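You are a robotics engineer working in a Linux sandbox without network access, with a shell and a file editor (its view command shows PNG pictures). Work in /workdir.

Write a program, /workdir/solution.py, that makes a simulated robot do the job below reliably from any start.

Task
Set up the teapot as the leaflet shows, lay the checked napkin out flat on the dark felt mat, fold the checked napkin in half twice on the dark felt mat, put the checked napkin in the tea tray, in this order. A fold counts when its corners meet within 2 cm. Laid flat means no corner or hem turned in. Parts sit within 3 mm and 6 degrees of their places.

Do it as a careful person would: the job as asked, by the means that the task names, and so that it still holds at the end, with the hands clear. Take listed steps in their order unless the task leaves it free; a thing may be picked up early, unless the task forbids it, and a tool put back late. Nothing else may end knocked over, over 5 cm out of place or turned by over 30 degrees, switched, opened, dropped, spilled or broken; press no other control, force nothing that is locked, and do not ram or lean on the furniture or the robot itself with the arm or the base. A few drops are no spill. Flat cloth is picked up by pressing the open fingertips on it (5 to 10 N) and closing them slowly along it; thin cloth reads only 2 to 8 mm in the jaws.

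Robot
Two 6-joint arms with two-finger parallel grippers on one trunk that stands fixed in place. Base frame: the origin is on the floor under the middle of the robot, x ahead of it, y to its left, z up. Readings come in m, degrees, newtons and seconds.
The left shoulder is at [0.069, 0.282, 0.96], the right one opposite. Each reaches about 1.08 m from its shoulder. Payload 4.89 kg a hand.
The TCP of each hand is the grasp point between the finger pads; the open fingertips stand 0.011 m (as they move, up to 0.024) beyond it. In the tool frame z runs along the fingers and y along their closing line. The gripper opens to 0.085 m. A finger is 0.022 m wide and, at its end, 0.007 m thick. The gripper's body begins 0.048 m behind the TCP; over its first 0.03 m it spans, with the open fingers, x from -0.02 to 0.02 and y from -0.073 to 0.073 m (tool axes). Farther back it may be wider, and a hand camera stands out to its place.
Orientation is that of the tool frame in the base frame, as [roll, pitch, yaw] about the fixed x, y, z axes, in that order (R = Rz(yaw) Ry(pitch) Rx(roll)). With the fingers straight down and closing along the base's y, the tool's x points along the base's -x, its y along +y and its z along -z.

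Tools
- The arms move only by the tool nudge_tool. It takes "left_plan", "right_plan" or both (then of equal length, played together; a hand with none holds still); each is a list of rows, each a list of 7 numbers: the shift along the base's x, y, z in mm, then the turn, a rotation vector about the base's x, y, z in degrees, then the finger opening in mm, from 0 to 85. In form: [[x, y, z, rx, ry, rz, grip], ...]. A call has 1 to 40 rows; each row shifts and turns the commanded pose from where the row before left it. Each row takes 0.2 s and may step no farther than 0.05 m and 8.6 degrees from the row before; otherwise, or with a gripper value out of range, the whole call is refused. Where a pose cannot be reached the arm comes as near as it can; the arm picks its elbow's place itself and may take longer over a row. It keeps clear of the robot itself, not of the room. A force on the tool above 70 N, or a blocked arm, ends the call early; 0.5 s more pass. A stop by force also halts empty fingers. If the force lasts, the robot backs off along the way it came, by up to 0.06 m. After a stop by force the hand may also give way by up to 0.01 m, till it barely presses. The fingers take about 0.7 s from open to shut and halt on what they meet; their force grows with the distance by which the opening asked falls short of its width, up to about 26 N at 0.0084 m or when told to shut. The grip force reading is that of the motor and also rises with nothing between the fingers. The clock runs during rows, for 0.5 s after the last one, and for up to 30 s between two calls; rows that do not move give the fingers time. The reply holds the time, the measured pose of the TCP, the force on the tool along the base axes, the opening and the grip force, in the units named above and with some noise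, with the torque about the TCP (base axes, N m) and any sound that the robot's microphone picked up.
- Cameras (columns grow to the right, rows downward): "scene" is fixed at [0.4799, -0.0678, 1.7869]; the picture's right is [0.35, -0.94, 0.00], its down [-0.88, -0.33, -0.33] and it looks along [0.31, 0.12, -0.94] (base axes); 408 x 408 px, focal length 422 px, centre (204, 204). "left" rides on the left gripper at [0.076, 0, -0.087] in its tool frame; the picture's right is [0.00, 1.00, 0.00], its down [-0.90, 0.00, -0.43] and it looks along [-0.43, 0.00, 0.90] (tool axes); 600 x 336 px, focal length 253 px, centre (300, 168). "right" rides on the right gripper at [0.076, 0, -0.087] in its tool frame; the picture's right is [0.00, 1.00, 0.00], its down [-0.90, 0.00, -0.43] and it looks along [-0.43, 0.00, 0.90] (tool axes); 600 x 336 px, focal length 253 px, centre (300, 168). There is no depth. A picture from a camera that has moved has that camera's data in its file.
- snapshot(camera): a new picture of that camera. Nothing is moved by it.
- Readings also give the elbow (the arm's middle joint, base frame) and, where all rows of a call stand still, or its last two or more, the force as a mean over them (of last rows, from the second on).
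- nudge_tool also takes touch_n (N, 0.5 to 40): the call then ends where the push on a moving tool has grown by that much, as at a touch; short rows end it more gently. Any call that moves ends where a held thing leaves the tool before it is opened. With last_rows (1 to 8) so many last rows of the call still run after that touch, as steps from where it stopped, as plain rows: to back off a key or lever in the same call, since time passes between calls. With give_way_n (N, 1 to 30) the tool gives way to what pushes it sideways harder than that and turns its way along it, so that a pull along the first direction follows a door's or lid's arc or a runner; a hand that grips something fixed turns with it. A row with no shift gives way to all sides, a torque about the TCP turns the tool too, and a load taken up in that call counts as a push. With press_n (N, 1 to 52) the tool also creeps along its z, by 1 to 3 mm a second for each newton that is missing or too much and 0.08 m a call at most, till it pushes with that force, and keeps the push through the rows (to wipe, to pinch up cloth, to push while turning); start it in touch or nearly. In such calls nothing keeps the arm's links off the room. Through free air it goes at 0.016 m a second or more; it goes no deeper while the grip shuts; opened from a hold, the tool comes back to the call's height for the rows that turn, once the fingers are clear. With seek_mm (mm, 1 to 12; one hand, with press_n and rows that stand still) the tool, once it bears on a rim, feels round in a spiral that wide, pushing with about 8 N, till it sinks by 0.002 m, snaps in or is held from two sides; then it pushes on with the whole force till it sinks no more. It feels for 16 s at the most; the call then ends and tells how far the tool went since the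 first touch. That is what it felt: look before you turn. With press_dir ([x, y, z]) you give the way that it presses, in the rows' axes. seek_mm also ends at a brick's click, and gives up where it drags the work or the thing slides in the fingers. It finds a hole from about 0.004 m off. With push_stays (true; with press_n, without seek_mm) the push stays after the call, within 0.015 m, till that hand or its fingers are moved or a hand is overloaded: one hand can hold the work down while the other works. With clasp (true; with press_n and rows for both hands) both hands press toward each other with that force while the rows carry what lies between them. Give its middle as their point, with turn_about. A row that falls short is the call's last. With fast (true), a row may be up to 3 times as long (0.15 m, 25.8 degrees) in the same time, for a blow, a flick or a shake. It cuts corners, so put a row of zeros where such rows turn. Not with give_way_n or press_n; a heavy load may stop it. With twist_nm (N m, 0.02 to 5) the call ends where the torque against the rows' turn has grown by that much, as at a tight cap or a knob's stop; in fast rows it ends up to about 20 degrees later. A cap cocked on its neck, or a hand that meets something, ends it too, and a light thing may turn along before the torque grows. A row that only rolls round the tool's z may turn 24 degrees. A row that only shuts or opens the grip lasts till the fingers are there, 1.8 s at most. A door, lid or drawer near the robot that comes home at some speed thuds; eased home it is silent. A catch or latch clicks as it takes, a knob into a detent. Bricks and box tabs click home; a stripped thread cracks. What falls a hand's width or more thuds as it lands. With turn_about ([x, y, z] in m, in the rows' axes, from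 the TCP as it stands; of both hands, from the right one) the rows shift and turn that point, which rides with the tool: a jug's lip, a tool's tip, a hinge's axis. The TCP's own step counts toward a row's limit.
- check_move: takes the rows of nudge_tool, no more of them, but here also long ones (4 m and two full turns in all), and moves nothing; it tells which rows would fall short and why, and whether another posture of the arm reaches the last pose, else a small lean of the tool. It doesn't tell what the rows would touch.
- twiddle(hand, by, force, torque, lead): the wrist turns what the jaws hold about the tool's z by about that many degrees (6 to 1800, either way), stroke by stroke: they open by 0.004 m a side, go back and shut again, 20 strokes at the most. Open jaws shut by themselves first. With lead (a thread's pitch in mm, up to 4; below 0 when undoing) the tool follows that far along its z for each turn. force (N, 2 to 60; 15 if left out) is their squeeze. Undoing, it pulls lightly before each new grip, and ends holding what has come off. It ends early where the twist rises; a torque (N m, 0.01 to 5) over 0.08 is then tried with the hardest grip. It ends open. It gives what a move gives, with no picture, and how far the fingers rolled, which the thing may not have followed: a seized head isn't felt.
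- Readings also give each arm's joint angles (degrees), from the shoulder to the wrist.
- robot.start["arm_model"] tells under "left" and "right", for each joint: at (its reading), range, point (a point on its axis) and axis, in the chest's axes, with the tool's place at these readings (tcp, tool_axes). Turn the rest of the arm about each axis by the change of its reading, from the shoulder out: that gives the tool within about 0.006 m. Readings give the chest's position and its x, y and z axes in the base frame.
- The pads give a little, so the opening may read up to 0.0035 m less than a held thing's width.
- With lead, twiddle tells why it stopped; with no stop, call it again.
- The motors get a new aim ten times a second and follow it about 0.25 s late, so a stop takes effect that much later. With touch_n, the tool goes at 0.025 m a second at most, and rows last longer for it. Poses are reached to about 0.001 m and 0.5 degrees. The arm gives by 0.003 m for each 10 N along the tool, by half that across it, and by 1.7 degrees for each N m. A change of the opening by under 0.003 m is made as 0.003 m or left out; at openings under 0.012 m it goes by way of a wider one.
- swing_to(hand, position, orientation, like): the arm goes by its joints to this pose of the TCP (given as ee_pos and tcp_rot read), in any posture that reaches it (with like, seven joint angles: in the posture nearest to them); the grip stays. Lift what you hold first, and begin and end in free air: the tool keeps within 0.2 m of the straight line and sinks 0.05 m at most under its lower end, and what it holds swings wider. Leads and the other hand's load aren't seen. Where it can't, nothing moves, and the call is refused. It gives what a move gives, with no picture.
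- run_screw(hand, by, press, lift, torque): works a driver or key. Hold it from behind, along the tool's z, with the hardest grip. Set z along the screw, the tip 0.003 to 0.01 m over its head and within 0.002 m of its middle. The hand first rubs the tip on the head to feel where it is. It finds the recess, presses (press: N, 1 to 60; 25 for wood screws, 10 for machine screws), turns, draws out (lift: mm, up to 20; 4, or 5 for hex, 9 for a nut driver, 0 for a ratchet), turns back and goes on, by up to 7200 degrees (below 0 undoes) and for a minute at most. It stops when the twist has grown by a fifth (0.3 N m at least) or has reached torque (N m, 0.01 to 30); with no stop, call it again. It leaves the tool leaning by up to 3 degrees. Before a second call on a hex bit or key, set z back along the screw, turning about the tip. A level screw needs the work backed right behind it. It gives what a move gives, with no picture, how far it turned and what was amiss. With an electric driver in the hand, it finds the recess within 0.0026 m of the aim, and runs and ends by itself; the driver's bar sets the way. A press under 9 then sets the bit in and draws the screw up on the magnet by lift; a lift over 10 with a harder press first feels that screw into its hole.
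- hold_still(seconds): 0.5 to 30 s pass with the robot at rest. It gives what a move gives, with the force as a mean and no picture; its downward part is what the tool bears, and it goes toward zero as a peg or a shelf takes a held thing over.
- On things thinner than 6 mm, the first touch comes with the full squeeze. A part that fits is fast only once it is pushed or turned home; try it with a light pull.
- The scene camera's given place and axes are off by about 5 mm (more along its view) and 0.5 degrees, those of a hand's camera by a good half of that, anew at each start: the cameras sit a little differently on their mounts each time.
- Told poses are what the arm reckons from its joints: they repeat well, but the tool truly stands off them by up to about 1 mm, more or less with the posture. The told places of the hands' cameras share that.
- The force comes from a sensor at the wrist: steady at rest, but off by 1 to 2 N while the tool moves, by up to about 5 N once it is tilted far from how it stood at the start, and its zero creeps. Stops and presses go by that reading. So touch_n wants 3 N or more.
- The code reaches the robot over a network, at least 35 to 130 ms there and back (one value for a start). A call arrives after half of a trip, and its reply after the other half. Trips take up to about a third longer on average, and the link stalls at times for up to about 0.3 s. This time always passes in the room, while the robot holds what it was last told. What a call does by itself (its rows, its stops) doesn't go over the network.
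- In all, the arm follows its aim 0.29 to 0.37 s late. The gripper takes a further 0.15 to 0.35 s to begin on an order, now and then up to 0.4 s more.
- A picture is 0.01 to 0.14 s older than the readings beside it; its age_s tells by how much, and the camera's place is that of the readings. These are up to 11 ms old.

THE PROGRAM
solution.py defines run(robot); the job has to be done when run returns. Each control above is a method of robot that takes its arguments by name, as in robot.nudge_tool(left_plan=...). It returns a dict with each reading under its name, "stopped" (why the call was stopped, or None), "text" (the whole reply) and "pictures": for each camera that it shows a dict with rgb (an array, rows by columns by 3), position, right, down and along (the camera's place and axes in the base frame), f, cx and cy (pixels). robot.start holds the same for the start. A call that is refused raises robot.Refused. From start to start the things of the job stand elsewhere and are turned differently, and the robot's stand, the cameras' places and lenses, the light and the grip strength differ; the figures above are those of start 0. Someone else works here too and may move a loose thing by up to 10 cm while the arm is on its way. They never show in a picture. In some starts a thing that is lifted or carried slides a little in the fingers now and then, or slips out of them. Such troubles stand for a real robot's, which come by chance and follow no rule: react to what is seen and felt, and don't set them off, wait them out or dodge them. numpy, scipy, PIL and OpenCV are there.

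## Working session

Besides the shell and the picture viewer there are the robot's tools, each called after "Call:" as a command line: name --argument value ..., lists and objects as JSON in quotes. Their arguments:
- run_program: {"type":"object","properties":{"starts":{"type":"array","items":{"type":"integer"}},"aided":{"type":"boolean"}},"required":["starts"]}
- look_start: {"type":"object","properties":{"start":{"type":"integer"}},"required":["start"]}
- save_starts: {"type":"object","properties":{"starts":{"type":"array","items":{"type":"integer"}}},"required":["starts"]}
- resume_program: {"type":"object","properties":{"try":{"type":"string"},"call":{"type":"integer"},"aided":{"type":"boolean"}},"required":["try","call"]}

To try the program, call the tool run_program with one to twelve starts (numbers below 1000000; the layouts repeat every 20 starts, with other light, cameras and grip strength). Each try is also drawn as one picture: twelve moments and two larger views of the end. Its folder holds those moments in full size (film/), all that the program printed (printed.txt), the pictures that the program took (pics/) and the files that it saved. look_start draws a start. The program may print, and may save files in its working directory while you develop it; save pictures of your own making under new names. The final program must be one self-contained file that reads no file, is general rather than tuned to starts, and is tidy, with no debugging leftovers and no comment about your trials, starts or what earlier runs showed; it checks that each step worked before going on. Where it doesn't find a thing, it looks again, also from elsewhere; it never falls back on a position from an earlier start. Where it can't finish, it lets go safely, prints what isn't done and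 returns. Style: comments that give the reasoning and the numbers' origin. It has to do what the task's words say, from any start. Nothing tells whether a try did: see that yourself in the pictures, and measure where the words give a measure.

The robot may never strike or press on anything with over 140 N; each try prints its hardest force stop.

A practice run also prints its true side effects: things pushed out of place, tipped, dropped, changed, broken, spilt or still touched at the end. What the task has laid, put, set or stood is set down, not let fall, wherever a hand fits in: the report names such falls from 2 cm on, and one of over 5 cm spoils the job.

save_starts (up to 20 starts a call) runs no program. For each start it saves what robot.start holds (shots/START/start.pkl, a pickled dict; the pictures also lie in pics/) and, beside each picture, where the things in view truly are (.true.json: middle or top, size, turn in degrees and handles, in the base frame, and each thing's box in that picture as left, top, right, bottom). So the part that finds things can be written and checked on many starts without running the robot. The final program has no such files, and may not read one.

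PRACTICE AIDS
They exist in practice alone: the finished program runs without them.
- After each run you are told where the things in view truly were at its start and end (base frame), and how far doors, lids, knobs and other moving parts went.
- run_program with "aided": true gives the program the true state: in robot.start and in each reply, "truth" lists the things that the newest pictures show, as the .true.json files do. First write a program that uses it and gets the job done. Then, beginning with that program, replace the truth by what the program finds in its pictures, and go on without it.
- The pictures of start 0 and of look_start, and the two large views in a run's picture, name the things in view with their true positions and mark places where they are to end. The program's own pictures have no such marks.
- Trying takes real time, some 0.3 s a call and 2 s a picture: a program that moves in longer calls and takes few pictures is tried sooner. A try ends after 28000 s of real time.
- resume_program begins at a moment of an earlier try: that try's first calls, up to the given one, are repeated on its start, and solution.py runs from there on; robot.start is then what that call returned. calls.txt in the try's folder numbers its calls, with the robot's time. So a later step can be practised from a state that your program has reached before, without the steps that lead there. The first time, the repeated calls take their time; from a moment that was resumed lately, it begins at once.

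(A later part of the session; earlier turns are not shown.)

```bash
cd /workdir/dev; cat p6_napkin.py
```

```text
# ---------------------------------------------------------------- handling the napkin

class Setback(Exception):
    """The napkin got away or does not lie as it should; it is put down and looked at anew."""


# Pinches at a corner, tried in turn: (opening in mm, distance from the tip, push in N).
BITES = (42, 34 * MM, 7), (50, 44 * MM, 9), (46, 36 * MM, 10)
GIVE = 0.5 * MM  # of arm and felt under a push of 3 N
DEEP_BITES = (42, 60 * MM, 7), (48, 64 * MM, 9), (42, 45 * MM, 10)  # the fingers touch only the top layer


def tips(hand):
    return hand.pose.out((0, 0, tip_reach(hand.opening)))


def tilted(pose, degrees, yaw):
    """A shut tool's pose swung about its fingertips, so that they point `degrees` more toward `yaw`."""
    tip = pose.out((0, 0, tip_reach(0)))
    R = turned(-degrees * toward(yaw + 90)) @ pose.R
    return Pose(tip - tip_reach(0) * R[:, 2], R)


class Napkin:
    """Flattens, folds and stows the napkin.

    A grip on cloth bears under 3 N, so nothing is pulled taut by force: the hands keep to
    distances that the cloth is known to span.
    """

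    def __init__(self, table):
        self.table, self.rig = table, table.rig
        self.left, self.right = self.hands = table.rig.hands
        self.mat = table.place[MAT]
        # Which way the open side of the first fold faces, so that both hands reach for both folds.
        self.slant = 49 - 68 * self.mat.p[1]
        self.layered = False   # whether its corners may lie on one another
        self.stubborn = False  # whether stroking has failed to open it
        self.balked = False    # whether its likeliest corner could not be pinched as it lies

    # -- looking

    def sheet(self, view, middle, radius, hand=None):
        low = np.maximum(middle[:2] - radius, (self.table.front, -np.inf))
        high = np.minimum(middle[:2] + radius, (self.mat.p[0] + (MAT_HALF + 70) * MM, np.inf))
        return Sheet(view, low, high, self.table.ground(middle, hand) + 2 * MM)

    def find(self):
        """Where the napkin lies, from the scene camera or else from the hands' cameras."""
        self.table.park()
        sheet = self.sheet(self.table.scene(), self.mat.p, 0.75)
        for aside in (0, 0.35, -0.3):
            if not sheet.found:
                sheet = self.look(self.mat.p + (0, aside, 0))
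        if not sheet.found:
            raise Stuck("the napkin is not to be seen")
        return sheet.middle

    def look(self, middle, height=0.44, hand=None):
        """The napkin from above; the fingers leave 0.8 times the camera's height free."""
        def pose(lean):
            eye = at(middle, self.mat.p[2] + height) - height * np.tan(np.radians(16 + lean)) * toward(0)
            return tool(eye - tool((0, 0, 0), 0, lean).out(CAMERA.p), 0, lean)

        if hand is None:
            hand = max(self.hands, key=lambda hand: hand.slack(pose(0)))
            self.table.park(*(other for other in self.hands if other is not hand))
        hand.grip = OPEN
        self.table.travel(hand, reachable(hand, map(pose, (-8, 0, 10, 20))))
        hand.set_grip(OPEN)
        sheet = self.sheet(hand.view(), middle, 0.35, hand)
        seen("look", sheet)
        return sheet

    def see(self, middle, height=0.44, hand=None):
        sheet = self.look(middle, height, hand)
        if not sheet.found:
            raise Setback("the napkin is not where it was")
        return sheet

    def feel(self, hand):
        """Takes the felt's height by touch: the pictures give it only to within 4 mm."""
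        point = self.mat.p + (-0.09, -0.02, 0)
        pose = self.on_cloth(hand, point, 0, heading(point - hand.base), 0)
        hand.grip = 0
        self.table.travel(hand, pose.raised(0.04))
        hand.go(pose.raised(7 * MM), speed=0.08, rest=1)
        self.press([hand], 12)
        note("feel", hand.name, self.table.level[hand] / MM, tips(hand)[2] / MM, hand.force, hand.opening)
        self.table.level[hand] = tips(hand)[2] + GIVE
        hand.go(pose.raised(0.06), speed=0.1)
        self.table.park(hand)

    # -- gripping

    def press(self, hands, rows):
        self.rig.nudge({hand: [[0] * 6 + [hand.grip]] * rows for hand in hands}, press_n=3, press_dir=[0, 0, -1])

    def holds(self, hand):
        """Empty jaws read 0, a pinched single layer about 2 mm."""
        return hand.grip == 0 and hand.opening > 1.0

    def on_cloth(self, hand, point, span, yaw, lean):
        """The pose with the fingertips round `point` and their lowest edge on what the cloth lies on."""
        return tips_at(at(point, self.table.ground(point, hand) + 11 * MM * abs(np.sin(np.radians(lean)))), span, yaw, lean)

    def lower(self, poses):
        """Brings the fingertips to 4 mm over their places, from where press_n takes over."""
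        self.rig.go({hand: [pose.raised(max(hand.pose.p[2] - pose.p[2], 0.05)), pose.raised(0.04)]
                     for hand, pose in poses.items()})
        for _ in range(2):  # the first move ends up to 1 mm off
            self.rig.go({hand: [pose.raised(4 * MM)] for hand, pose in poses.items()}, speed=0.08, rest=1)

    def pinch_pose(self, hand, point, yaw, span):
        """The most upright pose with the open fingertips round `point` that the hand reaches, or None."""
        azimuth = heading(point - hand.base) + 10 * hand.side
        yaw = azimuth + np.clip(wrap(yaw - azimuth), -150, 150)  # the wrist's stop
        away = 1 if abs(yaw - azimuth) < 90 else -1
        for lean in range(0, 31, 5):
            pose = self.on_cloth(hand, point, span, yaw, away * lean)
            if hand.reaches(pose, pose.raised(0.08)) and \
                    self.table.clearance(pose.out(gripper_points(span)), self.table.posts()) > 3 * MM:
                return pose
        return None

    def pinch(self, poses, span, press=7.0, still=None):
        """Presses the open fingertips on the cloth and closes them along it.

        `still` gives for a hand the direction of the finger that is to stay where it is. The
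        last 17 mm are closed lifted: fingers that rub on the felt never reach their full squeeze.
        """
        self.rig.set_grips({hand: span for hand in poses})
        self.lower(poses)
        widths = np.linspace(span, 17, int((span - 17) / 4) + 1)
        plans = {}
        for hand, pose in poses.items():
            drift = unit(at(pose.R[:, 1], 0)) * np.sign(pose.R[:, 1] @ still[hand]) * np.linalg.norm(still[hand]) if still else np.zeros(3)
            plans[hand] = [[0] * 6 + [span]] * 5 + [[*drift * (widths[0] - widths[1]) / 2, 0, 0, 0, width]
                                                    for width in widths[1:]] + [[0] * 6 + [17]] * 3
            hand.grip = 0
        self.rig.nudge(plans, press_n=press, press_dir=[0, 0, -1])
        self.rig.nudge({hand: [[0, 0, 4, 0, 0, 0, 17], [0] * 6 + [17]] for hand in poses})
        return self.shut(*poses)

    def unpinch(self, hands, span):
        """A pinch played backward: it spreads the ridge out again."""
        self.rig.nudge({hand: [[0] * 7] * 5 + [[0] * 6 + [width] for width in (*range(13, span, 4), span, span)]
                        for hand in hands}, press_n=4, press_dir=[0, 0, -1])
        for hand in hands:
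            hand.grip = span
        self.rig.go({hand: [backed(hand.pose, 0.06)] for hand in hands}, speed=0.1)

    def shut(self, *hands):
        """Tells whether each hand has cloth in its jaws."""
        for _ in range(2):  # the jaws may start late, and a call ends early when one hand comes up empty
            self.rig.nudge({hand: [[0] * 7] * 2 for hand in hands})
        note("shut", [(hand.name, round(hand.opening, 1), self.rig.reading[hand.name + "_gripper_force"]) for hand in hands])
        return all(map(self.holds, hands))

    def take_corner(self, hand, corner, bites, slack=None):
        """Pinches a corner into a ridge along its diagonal, after a look from close by. Returns the
        corner and how far inside it the hand holds.

        `slack` points along a hem that the other hand holds: the finger on that side stays put.
        That corner lies on another, and only the upper one is wanted: two read over 2.6 mm.
        A bite that reads under 1.55 mm does not bear the napkin's weight for long.
        """
        for span, inset, press in bites:
            pose = self.pinch_pose(hand, corner.p + inset * corner.inward, heading(corner.inward), span)
            if pose is None:
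                break
            hand.set_grip(OPEN)
            self.table.travel(hand, pose.raised(0.08))
            sheet = self.sheet(hand.view(), corner.p, 0.12, hand)
            seen("close", sheet)
            near = [other for other in sheet.corners() if apart(other.p, corner.p) < 0.03] if sheet.found else []
            if near:
                corner = max(near, key=lambda other: other.score - apart(other.p, corner.p) / 0.03)
            elif sheet.values(sheet.mask, (corner.p + inset * corner.inward)[None])[0] < 0.5:
                break
            pose = self.pinch_pose(hand, corner.p + inset * corner.inward, heading(corner.inward), span) or pose
            if self.pinch({hand: pose}, span, press, None if slack is None else {hand: unit(slack)}) \
                    and hand.opening > 1.55 and (slack is None or hand.opening < 2.6):
                return corner, inset
            self.let_go(hand)
        raise Setback("a corner could not be pinched up")

    def carry(self, paths, speed=0.12, **how):
        """Moves the hands that hold the napkin, and makes sure that they still do."""
        for hand, path in paths.items():
            if not hand.reaches(*path, spare=0):
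                note("REACH", hand.name, [round(hand.slack(p), 3) for p in path])
        stopped = self.rig.go(paths, speed=speed, rest=1, **how)
        if stopped or not all(self.holds(hand) for hand in paths):
            note("lost", stopped, [hand.opening for hand in self.hands])
            raise Setback("the napkin slipped")

    def let_go(self, *hands, opening=40):
        self.rig.nudge({hand: [[0] * 6 + [width] for width in (*range(14, opening, 7), opening, opening)] for hand in hands})
        for hand in hands:
            hand.grip = opening
        self.rig.go({hand: [backed(hand.pose, 0.06)] for hand in hands}, speed=0.08)

    def put_down(self):
        """Sets down whatever the hands still hold, over the mat's left half, and lets go."""
        holding = [hand for hand in self.hands if self.holds(hand)]
        idle = [hand for hand in self.hands if hand not in holding]
        if idle:
            self.let_go(*idle)
            self.table.park(*idle)
        for hand in holding if len(holding) == 1 and tips(holding[0])[2] > self.mat.p[2] + 0.03 else ():
            low = tips_at(at(self.mat.p + (-0.08, 0.06, 0), self.table.level[hand] + 0.02), 0, yaw_and_swing(hand.pose)[0])
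            hand.go(low.moved(0.04 * toward(0)).raised(max(hand.pose.p[2] - low.p[2], 0.2)), low, speed=0.12)
        if len(holding) == 2:
            self.rig.go({hand: [hand.pose.raised(min(0, self.mat.p[2] + 0.02 - tips(hand)[2]))] for hand in holding}, speed=0.08)
        if holding:
            self.let_go(*holding)

    # -- laying it flat

    def drag(self, poses, shifts, press):
        """Presses the fingertips on the cloth and draws them along, all hands in step. The pads
        grip the cloth better than what lies under it does, so it goes along until it is taut."""
        self.lower(poses)
        count = int(max(np.linalg.norm(shift) for shift in shifts.values()) / (8 * MM)) + 4
        rest = {hand: [[0] * 6 + [hand.grip]] for hand in poses}
        self.rig.nudge({hand: rest[hand] * 5 + [[*at(shift, 0) / MM / count, 0, 0, 0, hand.grip]] * count + rest[hand]
                        for hand, shift in shifts.items()}, press_n=press, press_dir=[0, 0, -1])
        self.rig.go({hand: [hand.pose.raised(0.05)] for hand in poses}, speed=0.1)

    def along(self, hand, line):
        """The most upright poses of the shut fingertips at the two ends of a line on the cloth."""
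        for lean in range(0, 46, 5):
            start, end = (self.on_cloth(hand, point, 0, heading(line[1] - hand.base), lean) for point in line)
            if hand.reaches(start, end, start.raised(0.05), end.raised(0.05)):
                break
        return start, end

    def stroke(self, lines):
        """Draws the shut fingertips along each hand's line."""
        for hand in lines:
            hand.grip = 0
        self.drag({hand: self.along(hand, line)[0] for hand, line in lines.items()},
                  {hand: end - start for hand, (start, end) in lines.items()}, 4)

    def sweep(self, sheet, corners):
        """Each hand brushes outward over its corner, 4 mm above the felt, and then presses on the
        tip. That lays back a tip that is turned in or stands up."""
        paths = {}
        for hand, corner in zip(self.hands, corners):
            tip = sheet.tip(corner)
            if tip[0] > sheet.middle[0]:  # leaning fingers bear on their near edge
                tip = tip + 9 * MM * unit(at(tip - hand.base, 0))
            line = [tip + inset * unit(sheet.middle - tip) for inset in (0.038, 0.003)]
            paths[hand] = [pose.raised(4 * MM) for pose in self.along(hand, line)]
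            hand.grip = 0
        self.lower({hand: start for hand, (start, _) in paths.items()})
        self.rig.go(paths, speed=0.025, rest=1)
        self.press(paths, 6)
        self.rig.go({hand: [end.raised(0.05)] for hand, (_, end) in paths.items()}, speed=0.1)

    def is_open(self, sheet):
        """A full square on the mat; a turned-in hem leaves a gap between the outline and its corners."""
        corners = sheet.square()
        ring = (np.array([corners[k].p[:2] for k in (0, 1, 3, 2)]) / MM).astype(np.float32)
        gap = max(cv2.pointPolygonTest(ring, tuple(point), True) for point in sheet.outline[::3, :2] / MM) * MM
        inside = np.abs(self.mat.into(sheet.outline)[:, :2]).max() < MAT_HALF * MM
        note("flat?", sheet.share, gap, inside, [int(100 * c.score) for c in corners], [int(sheet.bluntness(c) / MM) for c in corners], sheet.cut.sum())
        return sheet.share > 0.965 and gap < 13 * MM and inside

    def flatten(self):
        sheet = self.see(self.find())
        if sheet.share < 0.9 or self.stubborn:
            self.stubborn = False
            self.take_hem(sheet)
            self.lay()
            sheet = self.see(self.mat.p)
        # Each stroke has to open it further, else it only presses creases into what is folded.
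        for way, least in zip((-1, 1) * 3, (0.55, 0.7, 0.88, 0.93, 0.94, 0.95)):
            if sheet.share < least:
                break
            if self.is_open(sheet):
                # A tip that stands up hardly shows from above, so all four are brushed.
                corners = sheet.square()
                for pair in corners[:2], corners[2:]:
                    self.sweep(sheet, pair)
                sheet = self.see(sheet.middle)
< truncated lines 290-319 >
...y, yaw, lack, frame.p, [b - a for a, b in lines.values()])
        self.stroke(lines)
        return frame.p

    def gets_at(self, hand, corner):
        return self.pinch_pose(hand, corner.p + 0.034 * corner.inward, heading(corner.inward), 42) is not None

    def farthest(self, hand, near, *held):
        """Looks round `near` for the corner that lies farthest from the held points."""
        sheet = self.see(near, 0.34, hand)
        return sheet.extreme(np.min([np.linalg.norm((sheet.outline - point)[:, :2], axis=1) for point in held], axis=0))

    def take_hem(self, sheet):
        """Gets two neighbouring corners of a crumpled napkin into the hands.

        Drawn out by one corner it makes a kite, whose tail is the opposite corner. Hung from
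        both it makes a triangle, whose tip is a neighbour of each.
        """
        left, right = self.hands
        corners = [corner for corner in sheet.corners() if self.gets_at(left, corner)]
        if not corners or self.balked or self.table.ground(sheet.middle) > self.table.ground(self.mat.p):
            self.fetch(sheet)
        self.table.park(right)
        # What sticks out farthest is more often a corner than a fold.
        corner = max(corners, key=lambda corner: corner.score + apart(corner.p, sheet.middle) / 0.3)
        self.balked = True
        _, inset = self.take_corner(left, corner, DEEP_BITES if self.layered else BITES)
        self.balked = False
        self.draw_out()
        head = tips(left)
        tail = self.farthest(right, head - 0.29 * toward(90), head)
        note("kite", apart(tail.p, head), inset, tail.score)
        # From one corner the kite is 33 to 38 cm long, from two corners or a hem 31 cm at the most.
        self.layered = apart(tail.p, head) + inset < 0.32
        if self.layered:
            raise Setback("what was taken for a corner was none")
        self.carry({left: [left.pose.moved(-0.02 * toward(90))]})
        tail, other = self.take_corner(right, tail, BITES)
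        # The tips hang 18 cm down. They touch at a flat angle and trail for as far again; else
        # the lower one stays turned under, and pinching the upper one creases it for good.
        self.hang(0, min(apart(tail.p, head) + 0.02, np.sqrt(2) * NAPKIN - inset - 0.012) - other, 0.02,
                  [(-0.05, 0.23, 10), (0.17, 0.21, 30)], [(0.165, 0.187, 30), (0.01, 0.147, 25), (-0.13, 0.035, 5), (-0.175, 0.012, 0)])
        ends = tips(left), tips(right)
        self.let_go(left)
        tip = self.farthest(left, np.mean(ends, axis=0) + 0.13 * toward(0), *ends)
        note("tip", apart(tip.p, ends[1]), apart(tip.p, ends[0]), tip.score)
        if apart(tip.p, ends[1]) < 0.19:
            raise Setback("it did not open into a triangle")
        self.carry({right: [right.pose.moved(0.015 * unit(at(tip.p - ends[1], 0)))]})
        self.take_corner(left, tip, BITES[1:] * 2, ends[1] - tip.p)

    def fetch(self, sheet):
        """Lifts the napkin by its middle, to be put down on the mat where the left hand gets at it."""
        self.balked = False
        inner = ndimage.distance_transform_edt(sheet.mask)
        point = sheet.points(np.argwhere(inner == inner.max()))[0]
        for hand in self.right, self.left:
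            pose = self.pinch_pose(hand, point, heading(point - hand.base), 55)
            if pose:
                self.table.park(*(other for other in self.hands if other is not hand))
                self.table.travel(hand, pose.raised(0.08))
                if self.pinch({hand: pose}, 55):
                    self.carry({hand: [hand.pose.moved((-0.05, 0, 0.25))]})
                raise Setback("no corner was to be had as it lay")
        raise Stuck("no hand reaches the napkin")

    def draw_out(self):
        """Hangs the napkin from the left hand and lays it along the table's front, its head to the left."""
        hand = self.left

        def pose(y, height, tilt):
            point = (self.table.front + 0.13, hand.base[1] + y, self.table.level[hand] + height)
            return tips_at(point, 0, -90, tilt)

        start, top = hand.pose, pose(-0.52, 0.4, 28)
        middle = between(start, pose(-0.3, 0.4, 0), [0.6])[0].raised(0.15)
        middle = reachable(hand, (middle.moved(back * unit(at(hand.base - middle.p, 0))) for back in np.arange(0, 0.2, 0.02)))
        self.carry({hand: [start.raised(0.08), middle, top]})
        self.carry({hand: [pose(-0.5, 0.36, 28), pose(-0.36, 0.27, 20), pose(-0.17, 0.05, 20), pose(-0.08, 0.015, 20)]})

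    def hang(self, splay, spacing, aside, *legs):
        """Lifts the napkin with both hands and takes it through the stops of `legs`: x from the
        mat's middle, height, and how far the fingers tilt away from the robot at the least.

        splay: by how much the pinched ridges point toward the robot rather than at each other.
        """
        def pose(hand, x, height, least):
            point = at(self.mat.p + (x, aside + hand.side * spacing / 2, 0), self.table.level[hand] + height)
            return reachable(hand, (tilted(tips_at(point, 0, -hand.side * (90 + splay)), tilt, 0) for tilt in range(least, 70, 5)))

        inward = unit(at(tips(self.right) - tips(self.left), 0)) * 0.008
        self.carry({hand: [hand.pose.moved(hand.side * inward + 0.06 * UP)] for hand in self.hands}, speed=0.08)
        for leg in legs:
            self.carry({hand: [pose(hand, *stop) for stop in leg] for hand in self.hands})
            snap("hang", "scene")

    def lay(self):
        """Lets the napkin hang down in front of the table and draws it up over the edge, so that
        nothing can get turned under. With the fingers nearly level the pinched ridges point down,
        and it hangs open."""
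        self.hang(45, min(apart(tips(self.left), tips(self.right)) + 0.01, 0.21), 0, [(-0.1, 0.2, 30), (-0.17, 0.31, 65), (-0.26, 0.3, 65)],
                  [(-0.26, 0.14, 60), (-0.13, 0.09, 55), (-0.02, 0.055, 45), (0.08, 0.03, 35), (0.12, 0.012, 25)])
        self.let_go(*self.hands, opening=22)

    # -- folding

    def drape(self, middle, yaw):
        """Lifts the ridge that the hands hold, so that the two halves hang against each other, and
        lays them round `middle`, trailing toward `yaw`."""
        ends = [tips(hand) for hand in self.hands]
        bar = upright(np.mean(ends, axis=0), heading(ends[0] - ends[1]) - 90)
        holds = {hand: bar.inverse() @ hand.pose.raised(bar.p[2] - end[2]) for hand, end in zip(self.hands, ends)}

        def pose(hand, place, x, height, least):
            frame = upright(at(place.p, self.table.level[hand]), place.yaw)
            return reachable(hand, (frame @ Pose((x, 0, height), turned([0, -tilt, 0])) @ holds[hand]
                                    for tilt in range(least, 61, 5)))

        def through(place, *stops):
            self.carry({hand: [pose(hand, place, *stop) for stop in stops] for hand in self.hands}, speed=0.1)

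        through(bar, (0, 0.06, 0))
        through(upright((bar.p + middle) / 2, (bar.yaw + yaw) / 2), (0.02, 0.16, 15))
        through(upright(middle, yaw), (0.125, 0.135, 40))
        snap("drape", "scene")
        # The hems hang 11 to 12.5 cm down. They meet the felt sliding, or a curled tip would get turned under.
        through(upright(middle, yaw), (0.12, 0.127, 40), (0.06, 0.11, 42), (-0.025, 0.025, 50), (-0.05, 0.01, 50))
        self.slip_out(*self.hands)

    def slip_out(self, *hands):
        """The lower fingers lie under the fold: they stay down while the jaws open, then slide out."""
        for hand in hands:
            hand.grip = 16
        self.rig.go({hand: [hand.pose.raised(6 * MM)] for hand in hands}, rest=4)
        self.rig.go({hand: [backed(hand.pose, 0.04)] for hand in hands}, speed=0.05)
        self.rig.go({hand: [hand.pose.raised(0.07)] for hand in hands})

    def folded(self, middle, length, width, height):
        """Looks at the folded napkin. Layers that are off by d widen its outline by d / 2 or more."""
        sheet = self.look(middle, height)
        if not sheet.found or sheet.cut.any():
            sheet = self.see(self.find())
        frame, half = sheet.box()
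        note("folded?", half * 2, sheet.share, frame.yaw, frame.p)
        if not np.all(np.abs(2 * half - (width, length) - 4 * MM) < 14 * MM) or sheet.share < 0.93 * length * width / NAPKIN ** 2:
            raise Setback("the corners do not meet")
        return sheet

    def fold_once(self, sheet):
        """Pinches the middles of the side hems. The fold is laid aslant, so that the hands can
        stand side by side along the next one."""
        corners = np.array([corner.p for corner in sheet.square()])
        ends = (corners[:2] + corners[2:]) / 2
        poses = {hand: self.pinch_pose(hand, end + 0.018 * unit(other - end), heading(other - end), 45)
                 for hand, end, other in zip(self.hands, ends, ends[::-1])}
        for hand, pose in poses.items():
            self.table.travel(hand, pose.raised(0.1))
        self.layered = True
        if not self.pinch(poses, 45):
            raise Setback("a hem could not be pinched up")
        middle = self.mat.p + (-0.02, 0.02 - 0.05 * self.mat.p[1], 0)
        self.drape(middle, self.slant)
        return self.folded(middle, NAPKIN, NAPKIN / 2, 0.36)

    def on_edge(self, hand, point, yaw, span, lean, inset):
        """The pose that puts the fingertips' lowest edge `inset` inside the napkin's edge near
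        `point`, after a look from close by."""
        edge = upright(point, yaw)
        pose = self.on_cloth(hand, edge.out((inset + 11 * MM * np.cos(np.radians(lean)), 0, 0)), span, yaw, lean)
        hand.set_grip(OPEN)
        self.table.travel(hand, reachable(hand, (tilted(backed(pose, 0.03), tilt, 0) for tilt in range(0, 21, 5))))
        close = self.sheet(hand.view(), point, 0.06, hand)
        seen("close", close)
        x, y, _ = edge.into(close.outline).T if close.found else np.zeros((3, 0))
        under = (np.abs(x) < 0.018) & (np.abs(np.abs(y) - span * MM / 2) < 0.006)
        if not under.any():
            raise Setback("the napkin is not where it was")
        note("edge", hand.name, np.percentile(x[under], [0, 50, 100]) / MM)
        return pose.moved(np.median(x[under]) * edge.R[:, 0])

    def fold_twice(self, sheet):
        """Fingertips on top move only the top layer. So that is first drawn back a little; then
        the left fingertips bear on the lower layer's hem, and the top layer rides along."""
        for back, inset in (7, -1), (4, 0):
            frame, half = sheet.box()
            across = frame.R[:, 0] * np.sign(frame.R[:, 0] @ toward(self.slant))
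            fold, hem = frame.p - half[0] * across, frame.p + half[0] * across
            pose = self.pinch_pose(self.right, fold + 0.035 * across, heading(across), 70)
            self.table.park(self.left)
            self.right.set_grip(70)
            self.table.travel(self.right, pose.raised(0.05))
            self.drag({self.right: pose}, {self.right: -back * MM * across}, 3)
            poses = {self.right: self.on_edge(self.right, fold, heading(across), 48, 10, 1 * MM),
                     self.left: self.on_edge(self.left, hem, heading(-across), 48, 17, inset * MM)}
            if self.pinch(poses, 48, press=5):
                snap("f2", "left", "right")
                # The nearer to the robot's middle line, the better both hands reach.
                middle = self.mat.p - (0, 0.045 + 0.3 * self.mat.p[1], 0)
                self.drape(middle, 0)
                return self.folded(middle, NAPKIN / 2, NAPKIN / 2, 0.3)
            snap("f2no", "left", "right")
            self.unpinch(self.hands, 48)
            sheet = self.folded(sheet.middle, NAPKIN, NAPKIN / 2, 0.36)
        raise Setback("the two layers could not be pinched up together")

    # -- into the tray

    def take_fold(self, sheet, span, tilt, depth):
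        """Turns the fold's edge up between the jaws, which so hold all four layers as they lie.

        The near finger runs along the felt until it is `depth` mm past the edge. The far one stays
        6 mm up: if it bore on the fold, that would lie flat and pass under the near one.
        """
        hand = self.right
        frame = upright(sheet.box()[0].p, wrap(sheet.box()[0].yaw, 90))
        x, y, _ = frame.into(sheet.outline).T
        edge = x[np.abs(y - 0.02) < 0.012].min()  # toward the loose corners, where the layers can shift
        inset = span / 2 - 6
        point = at(frame.out((edge + inset * MM, 0.02, 0)), self.table.level[hand] + 5 * MM)
        pose = tips_at(point, span, frame.yaw - 90, 0, tilt)
        self.table.park(self.left)
        hand.set_grip(span)
        self.table.travel(hand, pose.raised(0.05))
        hand.go(pose.raised(4 * MM), speed=0.08, rest=1)
        self.press([hand], 6)
        way = (depth - inset) * frame.R[:, 0]
        self.rig.nudge({hand: [[0, 0, 0.3, 0, 0, 0, span], [*0.6 * way, 0, 0, 0, 13], [0] * 6 + [13]]})
        snap("nip", "right")
        self.rig.nudge({hand: [[*0.4 * way + 0.3 * UP, 0, 0, 0, 0], [0] * 7]})
        hand.grip = 0
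        self.rig.nudge({hand: [[0, 0, 3, 0, 0, 0, 0]]})  # on the felt, empty jaws may stall as if they held it
        return self.shut(hand)

    def stow(self, sheet):
        """Draws the napkin round and over the tray's rim by its fold. The loose corners trail all
        the way, so none gets turned under."""
        hand, tray = self.right, self.table.place[TRAY].p
        for bite in (32, 11, 15), (37, 8, 20), (34, 14, 18):
            if self.take_fold(sheet, *bite):
                break
            self.let_go(hand, opening=20)
            sheet = self.folded(sheet.middle, NAPKIN / 2, NAPKIN / 2, 0.3)
        else:
            raise Setback("the folded napkin could not be taken up")
        start = tips(hand)

        def stop(origin, x, y, height, yaw):
            return tips_at(at(origin + (x, y, 0), self.table.ground(tray, hand) + height), 0, yaw - 90, 0, 40)

        self.carry({hand: [stop(start, -0.012, 0, 0.007, 0)]}, speed=0.06)
        self.carry({hand: [stop(start, -0.035, -0.01, 0.014, 8), stop(start, -0.055, -0.06, 0.02, 35),
                           stop(tray, -0.105, 0.15, 0.04, 75)]}, speed=0.06)
        snap("stow", "right")
        self.carry({hand: [stop(tray, -0.09, 0.03, 0.035, 90), stop(tray, -0.085, -0.025, 0.025, 92),
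                           stop(tray, -0.085, -0.052, 0.009, 92)]}, speed=0.06)
        self.slip_out(hand)
        self.folded(tray + (-0.07, 0, 0), NAPKIN / 2, NAPKIN / 2, 0.28)

    def finish(self):
        for hand in self.hands:
            self.feel(hand)
        for _ in range(12):
            try:
                return self.stow(self.fold_twice(self.fold_once(self.flatten())))
            except Setback as setback:
                print("starting on the napkin again:", setback)
                self.put_down()
        raise Stuck("the napkin is not folded and in the tray")
```

```bash
cd /workdir/dev; sed -n 272,325p p6_napkin.py; cat dbg.py e8.py cy.py e9.py mk.sh
```

```text
    def flatten(self):
        sheet = self.see(self.find())
        if sheet.share < 0.9 or self.stubborn:
            self.stubborn = False
            self.take_hem(sheet)
            self.lay()
            sheet = self.see(self.mat.p)
        # Each stroke has to open it further, else it only presses creases into what is folded.
        for way, least in zip((-1, 1) * 3, (0.55, 0.7, 0.88, 0.93, 0.94, 0.95)):
            if sheet.share < least:
                break
            if self.is_open(sheet):
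                # A tip that stands up hardly shows from above, so all four are brushed.
                corners = sheet.square()
                for pair in corners[:2], corners[2:]:
                    self.sweep(sheet, pair)
                sheet = self.see(sheet.middle)
                if self.is_open(sheet) and max(map(sheet.bluntness, sheet.square())) < 8.5 * MM:
                    return sheet
            sheet = self.see(self.smooth(sheet, way))
        self.stubborn = True
        raise Setback("it does not come out flat")

    def smooth(self, sheet, way):
        """Draws the near (-1) or the far (1) corners out to where those of a flat napkin would be.
        What trails comes out smooth; a hem that is turned under unrolls by half of the way drawn."""
        corners = sheet.square()
        near, far = corners[:2], corners[2:]
        if max(way * (corner.p - self.mat.p)[0] for corner in (far if way > 0 else near)) > NAPKIN / 2 + 0.018:
            way = -way  # there is no room on the mat that way, and pushing would pleat it
        led = far if way > 0 else near
        across = sum(left.p - right.p for left, right in (near, far))
        along = sum(b.p - a.p for a, b in zip(near, far))
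        yaw = np.clip((heading(along) + heading(across) - 90) / 2, -4, 4)
        extent = np.ptp(sheet.outline @ toward(yaw))
        lack = max(NAPKIN - min(extent, *(apart(a.p, b.p) for a, b in zip(near, far))), 0)
        hem = np.mean([corner.p for corner in led], axis=0)
        middle = hem + way * (2 * lack + 0.012 - NAPKIN / 2) * toward(yaw) - self.mat.p
        frame = upright(at(self.mat.p + np.clip(middle, (-0.026, -0.018, 0), (0.022, 0.018, 0)), sheet.z), yaw)
        lines = {}
        for hand, corner in zip(self.hands, led):
            # A tip that is turned in would keep a crease where it is pressed.
            deeper = 0 if corner.true else 0.018 * unit(sheet.middle - corner.p)
            start = corner.p + 0.024 * unit(corner.inward + unit(sheet.middle - corner.p))
            goal = frame.out((way * (NAPKIN / 2 - 0.017), hand.side * (NAPKIN / 2 - 0.016), 0))
            lines[hand] = start + deeper, goal + deeper
        note("smooth", way, yaw, lack, frame.p, [b - a for a, b in lines.values()])
        self.stroke(lines)
        return frame.p

    def gets_at(self, hand, corner):
        return self.pinch_pose(hand, corner.p + 0.034 * corner.inward, heading(corner.inward), 42) is not None



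np.set_printoptions(suppress=True, precision=4, linewidth=200)
def truth_of(reply):
    out = {}
    for t in reply.get("truth") or []:
        out.setdefault(t["name"] + ("_top" if "top" in t else ""), t)
    return out
def shot(rig, cam, name):
    r = rig.robot.snapshot(camera=cam)
    cv2.imwrite(f"{name}.png", r["pictures"][cam]["rgb"][:, :, ::-1])
    import pickle
    r["last"] = {k: v for k, v in rig.reading.items() if k != "pictures"}
    pickle.dump(r, open(f"{name}.pkl", "wb"))
    return r
def state(hand, label=""):
    r = hand.rig.reading
    n = hand.name
    print(label, n, "p", hand.pose.p, "F", r[n + "_contact_force"], "T", r[n + "_ft_torque"], "w %.1f" % hand.opening, "gf", r[n + "_gripper_force"], r.get("stopped"), "t", r["time_s"])
def note(*words):
    def f(w):
        if isinstance(w, (float, np.floating)): return round(float(w), 3)
        if isinstance(w, tuple): return " ".join(str(f(x)) for x in w)
        return w
    print(*[f(w) for w in words])
def save_state(table, name="state.pkl"):
    import pickle
    rig = table.rig
    pickle.dump(dict(start=rig.robot.start if not hasattr(rig, "start0") else rig.start0, cast=rig.cast,
                     hands={h.name: (h.mount.p, h.mount.R, h.cast, table.level[h], h.grip) for h in rig.hands},
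                     place={t.name: (p.p, p.R) for t, p in table.place.items()}, shift=table.scene_shift, front=table.front), open(name, "wb"))
def load_state(robot, path):
    import pickle
    d = pickle.load(open(path, "rb"))
    class Stub: start = d["start"]
    rig = Rig(Stub); rig.robot = robot; rig.start0 = d["start"]; rig.cast = d["cast"]
    rig.reading = robot.hold_still(seconds=0.5)
    table = Table(rig)
    for h in rig.hands:
        p, R, h.cast, table.level[h], h.grip = d["hands"][h.name]; h.mount = Pose(p, R)
    things = {t.name: t for t in (MAT, TRAY, WARMER, *PARTS)}
    table.place.update({things[n]: Pose(*v) for n, v in d["place"].items()})
    table.scene_shift, table.front = d["shift"], d["front"]
    return table
def nap(rig, label, cam="scene"):
    r = shot(rig, cam, label)
    t = truth_of(r).get("checked napkin")
    print(label, None if t is None else {k: v for k, v in t.items() if k not in ("name", "box", "corners")})
    return t
_seen = [0]
_RIG = []
_snap0 = Hand.picture
def _picture(self):
    r = self.rig.robot.snapshot(camera=self.name); _RIG[:] = [r, self.rig]
    return r["pictures"][self.name]
Hand.picture = _picture
def seen(label, sh):
    import pickle
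    _seen[0] += 1; name = "%02d%s" % (_seen[0], label)
    r, rig = _RIG
    t = truth_of(r).get("checked napkin")
    v = sh.view; c = sh.middle if sh.found and label != "close" else at(sh.low + np.array(sh.mask.shape) * MM / 2, sh.z)
    half = 200 if label != "close" else 100; sc = 200 / half
    s = np.arange(-half, half, 1 / sc) * MM
    X, Y = np.meshgrid(-s, -s, indexing="ij")
    im = v.sample(v.rgb, v.pixel(np.dstack([c[0] + X, c[1] + Y, 0 * X + sh.z])))[:, :, ::-1].copy()
    def px(q): return (int((c[1] - q[1] + half * MM) / MM * sc), int((c[0] - q[0] + half * MM) / MM * sc))
    if sh.found:
        for p, cut in zip(sh.outline[::3], sh.cut[::3]): cv2.circle(im, px(p), 0, (0, 0, 255) if cut else (255, 255, 0), -1)
        for k in sh.corners():
            col = (0, 255, 0) if k.true else (0, 255, 255)
            cv2.line(im, px(k.p), px(k.p - 0.015 * k.inward), col, 2 if k.true else 1)
            if k.score > 0.4: cv2.putText(im, "%d" % (k.score * 100), px(k.p - 0.02 * k.inward + (0, 0.015, 0)), 0, 0.45, col, 1)
    if t and "own_corners" in t:
        K = np.array(t["own_corners"])
        for k, p in enumerate(K):
            q = v.on_level(v.pixel(p), sh.z); cv2.circle(im, px(q), 7, (255, 0, 0), 1); cv2.putText(im, str(k), px(q + (-0.012, -0.008, 0)), 0, 0.4, (255, 0, 0), 1)
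        D = np.linalg.norm(K[:, None] - K, axis=2) / MM
        print(name, "t", rig.reading["time_s"], "open", t["lies_open"], "top", t["top_z"], "K", (K * 1000).round().astype(int).tolist(), "near", np.sort(D, 1)[:, 1].max().round(), "all", D.max().round())
    cv2.imwrite(name + ".png", im)
    pickle.dump(dict(rgb=v.rgb, f=v.f, c=v.centre, cam=(v.camera.p, v.camera.R), grip=None if v.gripper is None else (v.gripper.p, v.gripper.R), opening=v.opening, cast=v.cast, low=sh.low, shape=sh.mask.shape, z=sh.z, t=t), open(name + ".pkl", "wb"))

def snap(label, *cams):
    rig = _RIG[1]
    for cam in cams or ("scene",):
        _seen[0] += 1; name = "%02d%s" % (_seen[0], label)
        r = rig.robot.snapshot(camera=cam)
        im = r["pictures"][cam]["rgb"][:, :, ::-1]
        if cam == "scene": im = cv2.resize(im[90:330, 70:310], (400, 400), interpolation=cv2.INTER_CUBIC)
        else: im = im[::-1, ::-1][:, 100:500]
        cv2.imwrite(name + ".png", im)
        t = truth_of(r).get("checked napkin")
        if t and "own_corners" in t and cam == (cams or ("scene",))[0]:
            print(name, "t", rig.reading["time_s"], "open", t["lies_open"], "K", (np.array(t["own_corners"]) * 1000).round().astype(int).tolist(), "tips", [(tips(h) * 1000).round().astype(int).tolist() for h in rig.hands], "w", [round(h.opening, 1) for h in rig.hands])
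import builtins, sys
_log = open("log.txt", "w") if __name__ != "lib" and "lib" not in sys.modules else sys.stdout
def print(*a, **k):
    builtins.print(*a, file=_log, flush=True)
    if a and str(a[0]).startswith(("TEA DONE", "ALL DONE", "STUCK", "starting on", "Traceback")): builtins.print(*a)
class TimeUp(Exception): pass
_nudge = Rig.nudge
LIMIT = 1100
def _limited(self, plans, **o):
    if self.reading["time_s"] > LIMIT: raise TimeUp()
    return _nudge(self, plans, **o)
Rig.nudge = _limited
def run(robot):
    import traceback
    rig = Rig(robot); table = Table(rig)
    try:
        table.survey()
        TeaSet(table).set_up()
        save_state(table)
        print("TEA DONE", rig.reading["time_s"])
        Napkin(table).finish()
        print("ALL DONE", rig.reading["time_s"])
        table.park()
    except (Stuck, TimeUp) as e:
        print("STUCK", repr(e))
    except Exception:
        print(traceback.format_exc())
def begin(robot, run):
    table = load_state(robot, "/workdir/runs/%s/state.pkl" % run); rig = table.rig
    for h in rig.hands: h.grip = min(85, round(h.opening)) if h.opening > 6 else 0
    _RIG[:] = [None, rig]
    return table, rig, rig.left, rig.right, Napkin(table)
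def K(rig):
    return np.array(truth_of(rig.robot.snapshot(camera="scene"))["checked napkin"]["own_corners"])
RUN = "069_start18"
def run(robot):
    import traceback
    table, rig, L, R, n = begin(robot, RUN)
    try:
        middle = n.mat.p + (-0.02, 0.02 - 0.05 * n.mat.p[1], 0)
        n.drape(middle, n.slant)
        sheet = n.folded(middle, NAPKIN, NAPKIN / 2, 0.36)
    except (Stuck, Setback) as e:
        print("STUCK", repr(e))
    except Exception:
        print(traceback.format_exc())
#!/bin/bash
# mk.sh extra.py ... : solution.py = parts + extras
cd /workdir/dev
cat p[0-9]_*.py "$@" > ../solution.py
python -m py_compile ../solution.py && wc -l ../solution.py
```

```bash
cd /workdir/dev; cat p3_table.py
```

```text
# ---------------------------------------------------------------- what stands where

PARTS = (GLASS, TEALIGHT, CROSS, POT, INFUSER, LID)  # in the leaflet's order


def note(*words):
    print(*words)


class Table:
    """Knows where things stand, finds them again, and moves the hands safely among them."""

    def __init__(self, rig):
        self.rig = rig
        self.place = {}                      # thing -> its pose when last seen
        self.level = {}                      # hand -> height of the felt as that arm reckons it
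        self.scene_shift = np.zeros(3)       # what the scene camera's findings are off by
        self.front = 0.0                     # x of the table's near edge

    # -- surveying

    def parked(self, hand):
        """Beside and in front of the table, out of the scene camera's sight lines."""
        return tool((hand.base[0] + 0.36, hand.base[1] + hand.side * 0.03, hand.base[2] + 0.05))

    def park(self, *hands):
        for hand in hands or self.rig.hands:
            if np.linalg.norm(hand.pose.p - self.parked(hand).p) > 0.02:
                self.travel(hand, self.parked(hand))

    def scene(self):
        view = self.rig.scene()
        view.camera = view.camera.moved(self.scene_shift)
        return view

    def survey(self):
        """Calibrates the cameras and finds mat, tray, warmer and the loose parts."""
        rig = self.rig
        rig.go({hand: [self.parked(hand)] for hand in rig.hands})
        view = self.scene()
        found = MAT.candidates(view, (0.5, -0.6), (1.1, 0.6), TABLE + MAT_THICK * MM, 1)
        if not found or found[0][1] < 0.3:
            raise Stuck("the felt mat is not to be seen")
        rough = MAT.fit(view, found[0][0], (10, 10, 0, 0, 0, 5))[0]
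        rig.cast = colour_cast(view, rough)
        for hand in rig.hands:
            self.place[MAT] = self.calibrate(hand, rough)
        self.scene_shift = at(self.place[MAT].p - rough.p, 0)
        self.front = self.place[MAT].p[0] - (MAT_HALF + 35) * MM
        view = self.scene()
        middle = self.place[MAT].p
        found = TRAY.candidates(view, middle - (0.3, 0.7, 0), middle + (0.3, 0.7, 0), TABLE, 1)
        if not found or found[0][1] < 0.3:
            raise Stuck("the tea tray is not to be seen")
        self.place[TRAY] = TRAY.fit(view, found[0][0], (10, 10, 0, 0, 0, 5))[0]
        for thing in (WARMER, *PARTS):
            self.spot(thing, view)

    def calibrate(self, hand, mat):
        """Looks at the mat from two sides: the fingers tell the camera's mount, the mat's
        edges (a 36 cm square) its place and height, the felt the colour cast."""
        pictures = [self.rig.robot.start["pictures"][hand.name]]
        for yaw, back, lean in ((-20, 0.12, 0), (-50, 0.17, 15)):
            hand.go(tool(mat.p - back * toward(hand.side * yaw) + 0.24 * UP, hand.side * yaw, lean), rest=1)
            pictures.append(hand.picture())
        hand.go(self.parked(hand))
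        mount, share = camera_on_tool(pictures)
        if share > 0.5:
            hand.mount = mount
        views = [hand.view(picture) for picture in pictures[1:]]
        # The scene camera may be 2 cm off, and the tray's edge runs that near the mat's.
        fits = [max((MAT.fit(view, mat.moved(shift), (15, 15, 5, 0, 0, 3), reaches=(12, 8, 4, 2, 1.5, 1.5))
                     for shift in shifts_within(18, 18, 0, step=18)), key=lambda fit: fit[1])[0] for view in views]
        mat = upright(np.mean([fit.p for fit in fits], axis=0), fits[0].yaw)
        hand.cast = colour_cast(views[0], mat)
        self.level[hand] = mat.p[2]
        note("cal", hand.name, share, mount.p - CAMERA.p, [f.p for f in fits], hand.cast)
        return mat

    def ground(self, xy, hand=None):
        """Height of what lies under xy: felt, tray or bare table."""
        felt = self.level[hand or self.rig.right]
        if np.all(np.abs(self.place[TRAY].into(at(xy, 0))[:2]) < TRAY_INSIDE * MM):
            return felt + (TRAY_FLOOR - MAT_THICK) * MM
        if np.all(np.abs(self.place[MAT].into(at(xy, 0))[:2]) < MAT_HALF * MM):
            return felt
        return felt - MAT_THICK * MM

    def spot(self, thing, view):
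        """Looks for a thing in a scene picture, first where it last was. Tells whether it was found."""
        middle, last = self.place[MAT].p, self.place.get(thing)
        # Wood is as warm as amber glass, and the leaflet's drawings are as blue as the warmer.
        least = 0.7 if thing is GLASS else 0.45
        if last:
            for pose, score in thing.candidates(view, last.p - 0.008, last.p + 0.008, middle[2], 1):
                if score > least and abs(wrap(pose.yaw - last.yaw, 90 if thing is CROSS else 180)) * thing.turns < 10:
                    return True
        for pose, score in thing.candidates(view, middle - (0.25, 0.65, 0), middle + (0.25, 0.6, 0), middle[2], 8):
            if score > least and (thing is not WARMER or self.ground(pose.p) > self.ground(middle)):
                self.place[thing] = upright(at(pose.p, self.ground(pose.p)), pose.yaw)
                return True
        return False

    def others(self, thing):
        return [(other, pose) for other, pose in self.place.items() if other is not thing and other.solid.any()]

    def measure(self, thing, view, near, radius, z=None):
        """The thing's exact pose in a hand's picture, searched within `radius` of `near`, or None."""
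        best, best_share = None, 0.55
        for rough, score in thing.candidates(view, near - radius, near + radius, near[2] if z is None else z, 3):
            if score < 0.2 or best_share > 0.75:
                break
            for flip in (0, 180) if thing is POT else (0,):  # from afar, spout and handle look alike
                pose, share = thing.fit(view, upright(rough.p, rough.yaw + flip), (5, 5, 2, 3, 3, 5 * thing.turns),
                                        self.others(thing), reaches=(6, 4, 2.5, 1.5, 1.5))
                if share > best_share:
                    best, best_share = pose, share
        note("measure", thing.name, None if best is None else (best.p, best.yaw, best.tilt), best_share)
        return best

    def refit(self, thing, view, poses):
        """The exact pose of a thing that stands about as one of the poses does, or None."""
        pose, share = thing.seek(view, poses, (2, 2, 2, 3, 3, 3 * thing.turns), self.others(thing))
        note("refit", thing.name, (pose.p - poses[0].p) / MM, turn_of(pose.R @ poses[0].R.T), share)
        return pose if share > 0.45 else None

    def search(self, thing):
        """Looks the table over with the hands' cameras for a part that the scene camera does not show."""
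        middle = self.place[MAT].p
        for hand, aside in ((self.rig.right, 0.0), (self.rig.right, -0.28), (self.rig.left, 0.12), (self.rig.left, 0.35)):
            for ahead in (-0.1, 0.08):
                spot = middle + (ahead, aside, 0)
                self.travel(hand, tool(spot + (-0.05, 0, 0.17), 0, 5))
                view = hand.view()
                pose = self.measure(thing, view, spot, 0.2, self.ground(spot, hand))
                if pose:
                    self.place[thing] = pose
                    return
            self.park(hand)
        raise Stuck(f"the {thing.name} is not to be found")

    # -- keeping clear

    def posts(self, skip=()):
        return np.concatenate([thing.posts_at(pose) for thing, pose in self.place.items() if thing not in skip])

    def clearance(self, points, posts):
        """Least distance from the points to the posts, or to the leaflet that leans back
        from about 8 cm behind the mat."""
        middle = self.place[MAT].p
        leaflet = middle[0] + (MAT_HALF + 70) * MM + 0.4 * (points[:, 2] - middle[2]) - points[:, 0]
        low, high = points.min(0) - 0.1, points.max(0) + 0.1
        posts = posts[np.all((posts[:, :2] > low[:2]) & (posts[:, :2] < high[:2]), axis=1)]
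        gaps = np.maximum(np.linalg.norm(points[:, None, :2] - posts[:, :2], axis=2) - posts[:, 2],
                          points[:, None, 2] - posts[:, 3])
        return min(gaps.min(initial=0.1), leaflet.min())

    def route(self, start, via, goal, points, posts, margin):
        """Poses from start by way of `via` to goal, each raised as far as the posts ask, and those raises."""
        run = np.cumsum([0, apart(start.p, via), apart(via, goal.p) + 1e-6])
        shares = np.linspace(0, 1, int(max(run[2] / 0.015, swept_angle(start, goal) / 6, abs(start.p[2] - goal.p[2]) / 0.02)) + 2)
        poses = between(start, goal, shares)
        raises = []
        for pose, share in zip(poses, shares):
            pose.p[:2] = [np.interp(share * run[2], run, corners) for corners in zip(start.p[:2], via, goal.p[:2])]
            spots = pose.out(points)
            near = posts[np.linalg.norm(posts[:, :2] - pose.p[:2], axis=1) < 0.2 + posts[:, 2]]
            over = np.linalg.norm(spots[:, None, :2] - near[:, :2], axis=2) < near[:, 2] + margin
            raises.append((near[:, 3] + 0.6 * margin - spots[:, 2:])[over].max(initial=0))
        # The arm rounds corners, so it climbs two steps early and not much steeper than 45 degrees.
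        steps = np.abs(np.subtract.outer(*[np.arange(len(poses))] * 2))
        raises = (np.array(raises) - 0.02 * np.maximum(steps - 1, 0)).max(1)
        return [pose.raised(height) for pose, height in zip(poses, raises)], raises

    def travel(self, hand, goal, load=None, skip=(), land=True):
        """Goes to `goal` over or round what stands about; without `land` it stays above what is there.

        A load (points in the tool frame) goes by the lowest way, so that it does not fall far
        if it slips, and slowly over things: stretching out at 0.1 m/s, the arm sags by up to 1 cm.
        Returns why the move stopped early, or None.
        """
        start, posts, points = hand.pose, self.posts(skip), gripper_points(hand.opening)
        vias, margin, speed = [start.p[:2]], 25 * MM, 0.22
        if load is not None:
            points, margin, speed = np.concatenate([points, load]), 22 * MM, 0.08
            middle, way = (start.p + goal.p) / 2, goal.p - start.p
            vias += [(middle + along * way + aside * unit(np.cross(UP, way)))[:2]
                     for along in (-0.5, -0.25, 0, 0.25, 0.5) for aside in (-0.18, -0.12, -0.06, 0.06, 0.12, 0.18)]

        def cost(route):
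            poses, raises = route
            lengths = np.linalg.norm(np.diff([pose.p for pose in poses], axis=0), axis=1)
            beyond = min(pose.p[0] for pose in poses) < min(start.p[0], goal.p[0], self.front + 0.04) - 0.01
            return lengths @ (1 + (raises[1:] / 0.025) ** 2) + 10 * beyond + 10 * (not hand.reaches(*poses, spare=0))

        poses, raises = min((self.route(start, via, goal, points, posts, margin) for via in vias), key=cost)
        legs = [[poses[0]]] * bool(raises[0] > 3 * MM) + [poses[1:]] + [[goal]] * bool(land and raises[-1] > 0)
        for leg in legs:
            stopped = hand.go(*leg, speed=0.05 if load is not None and raises.any() else speed)
            if stopped:
                return stopped
        return None
```

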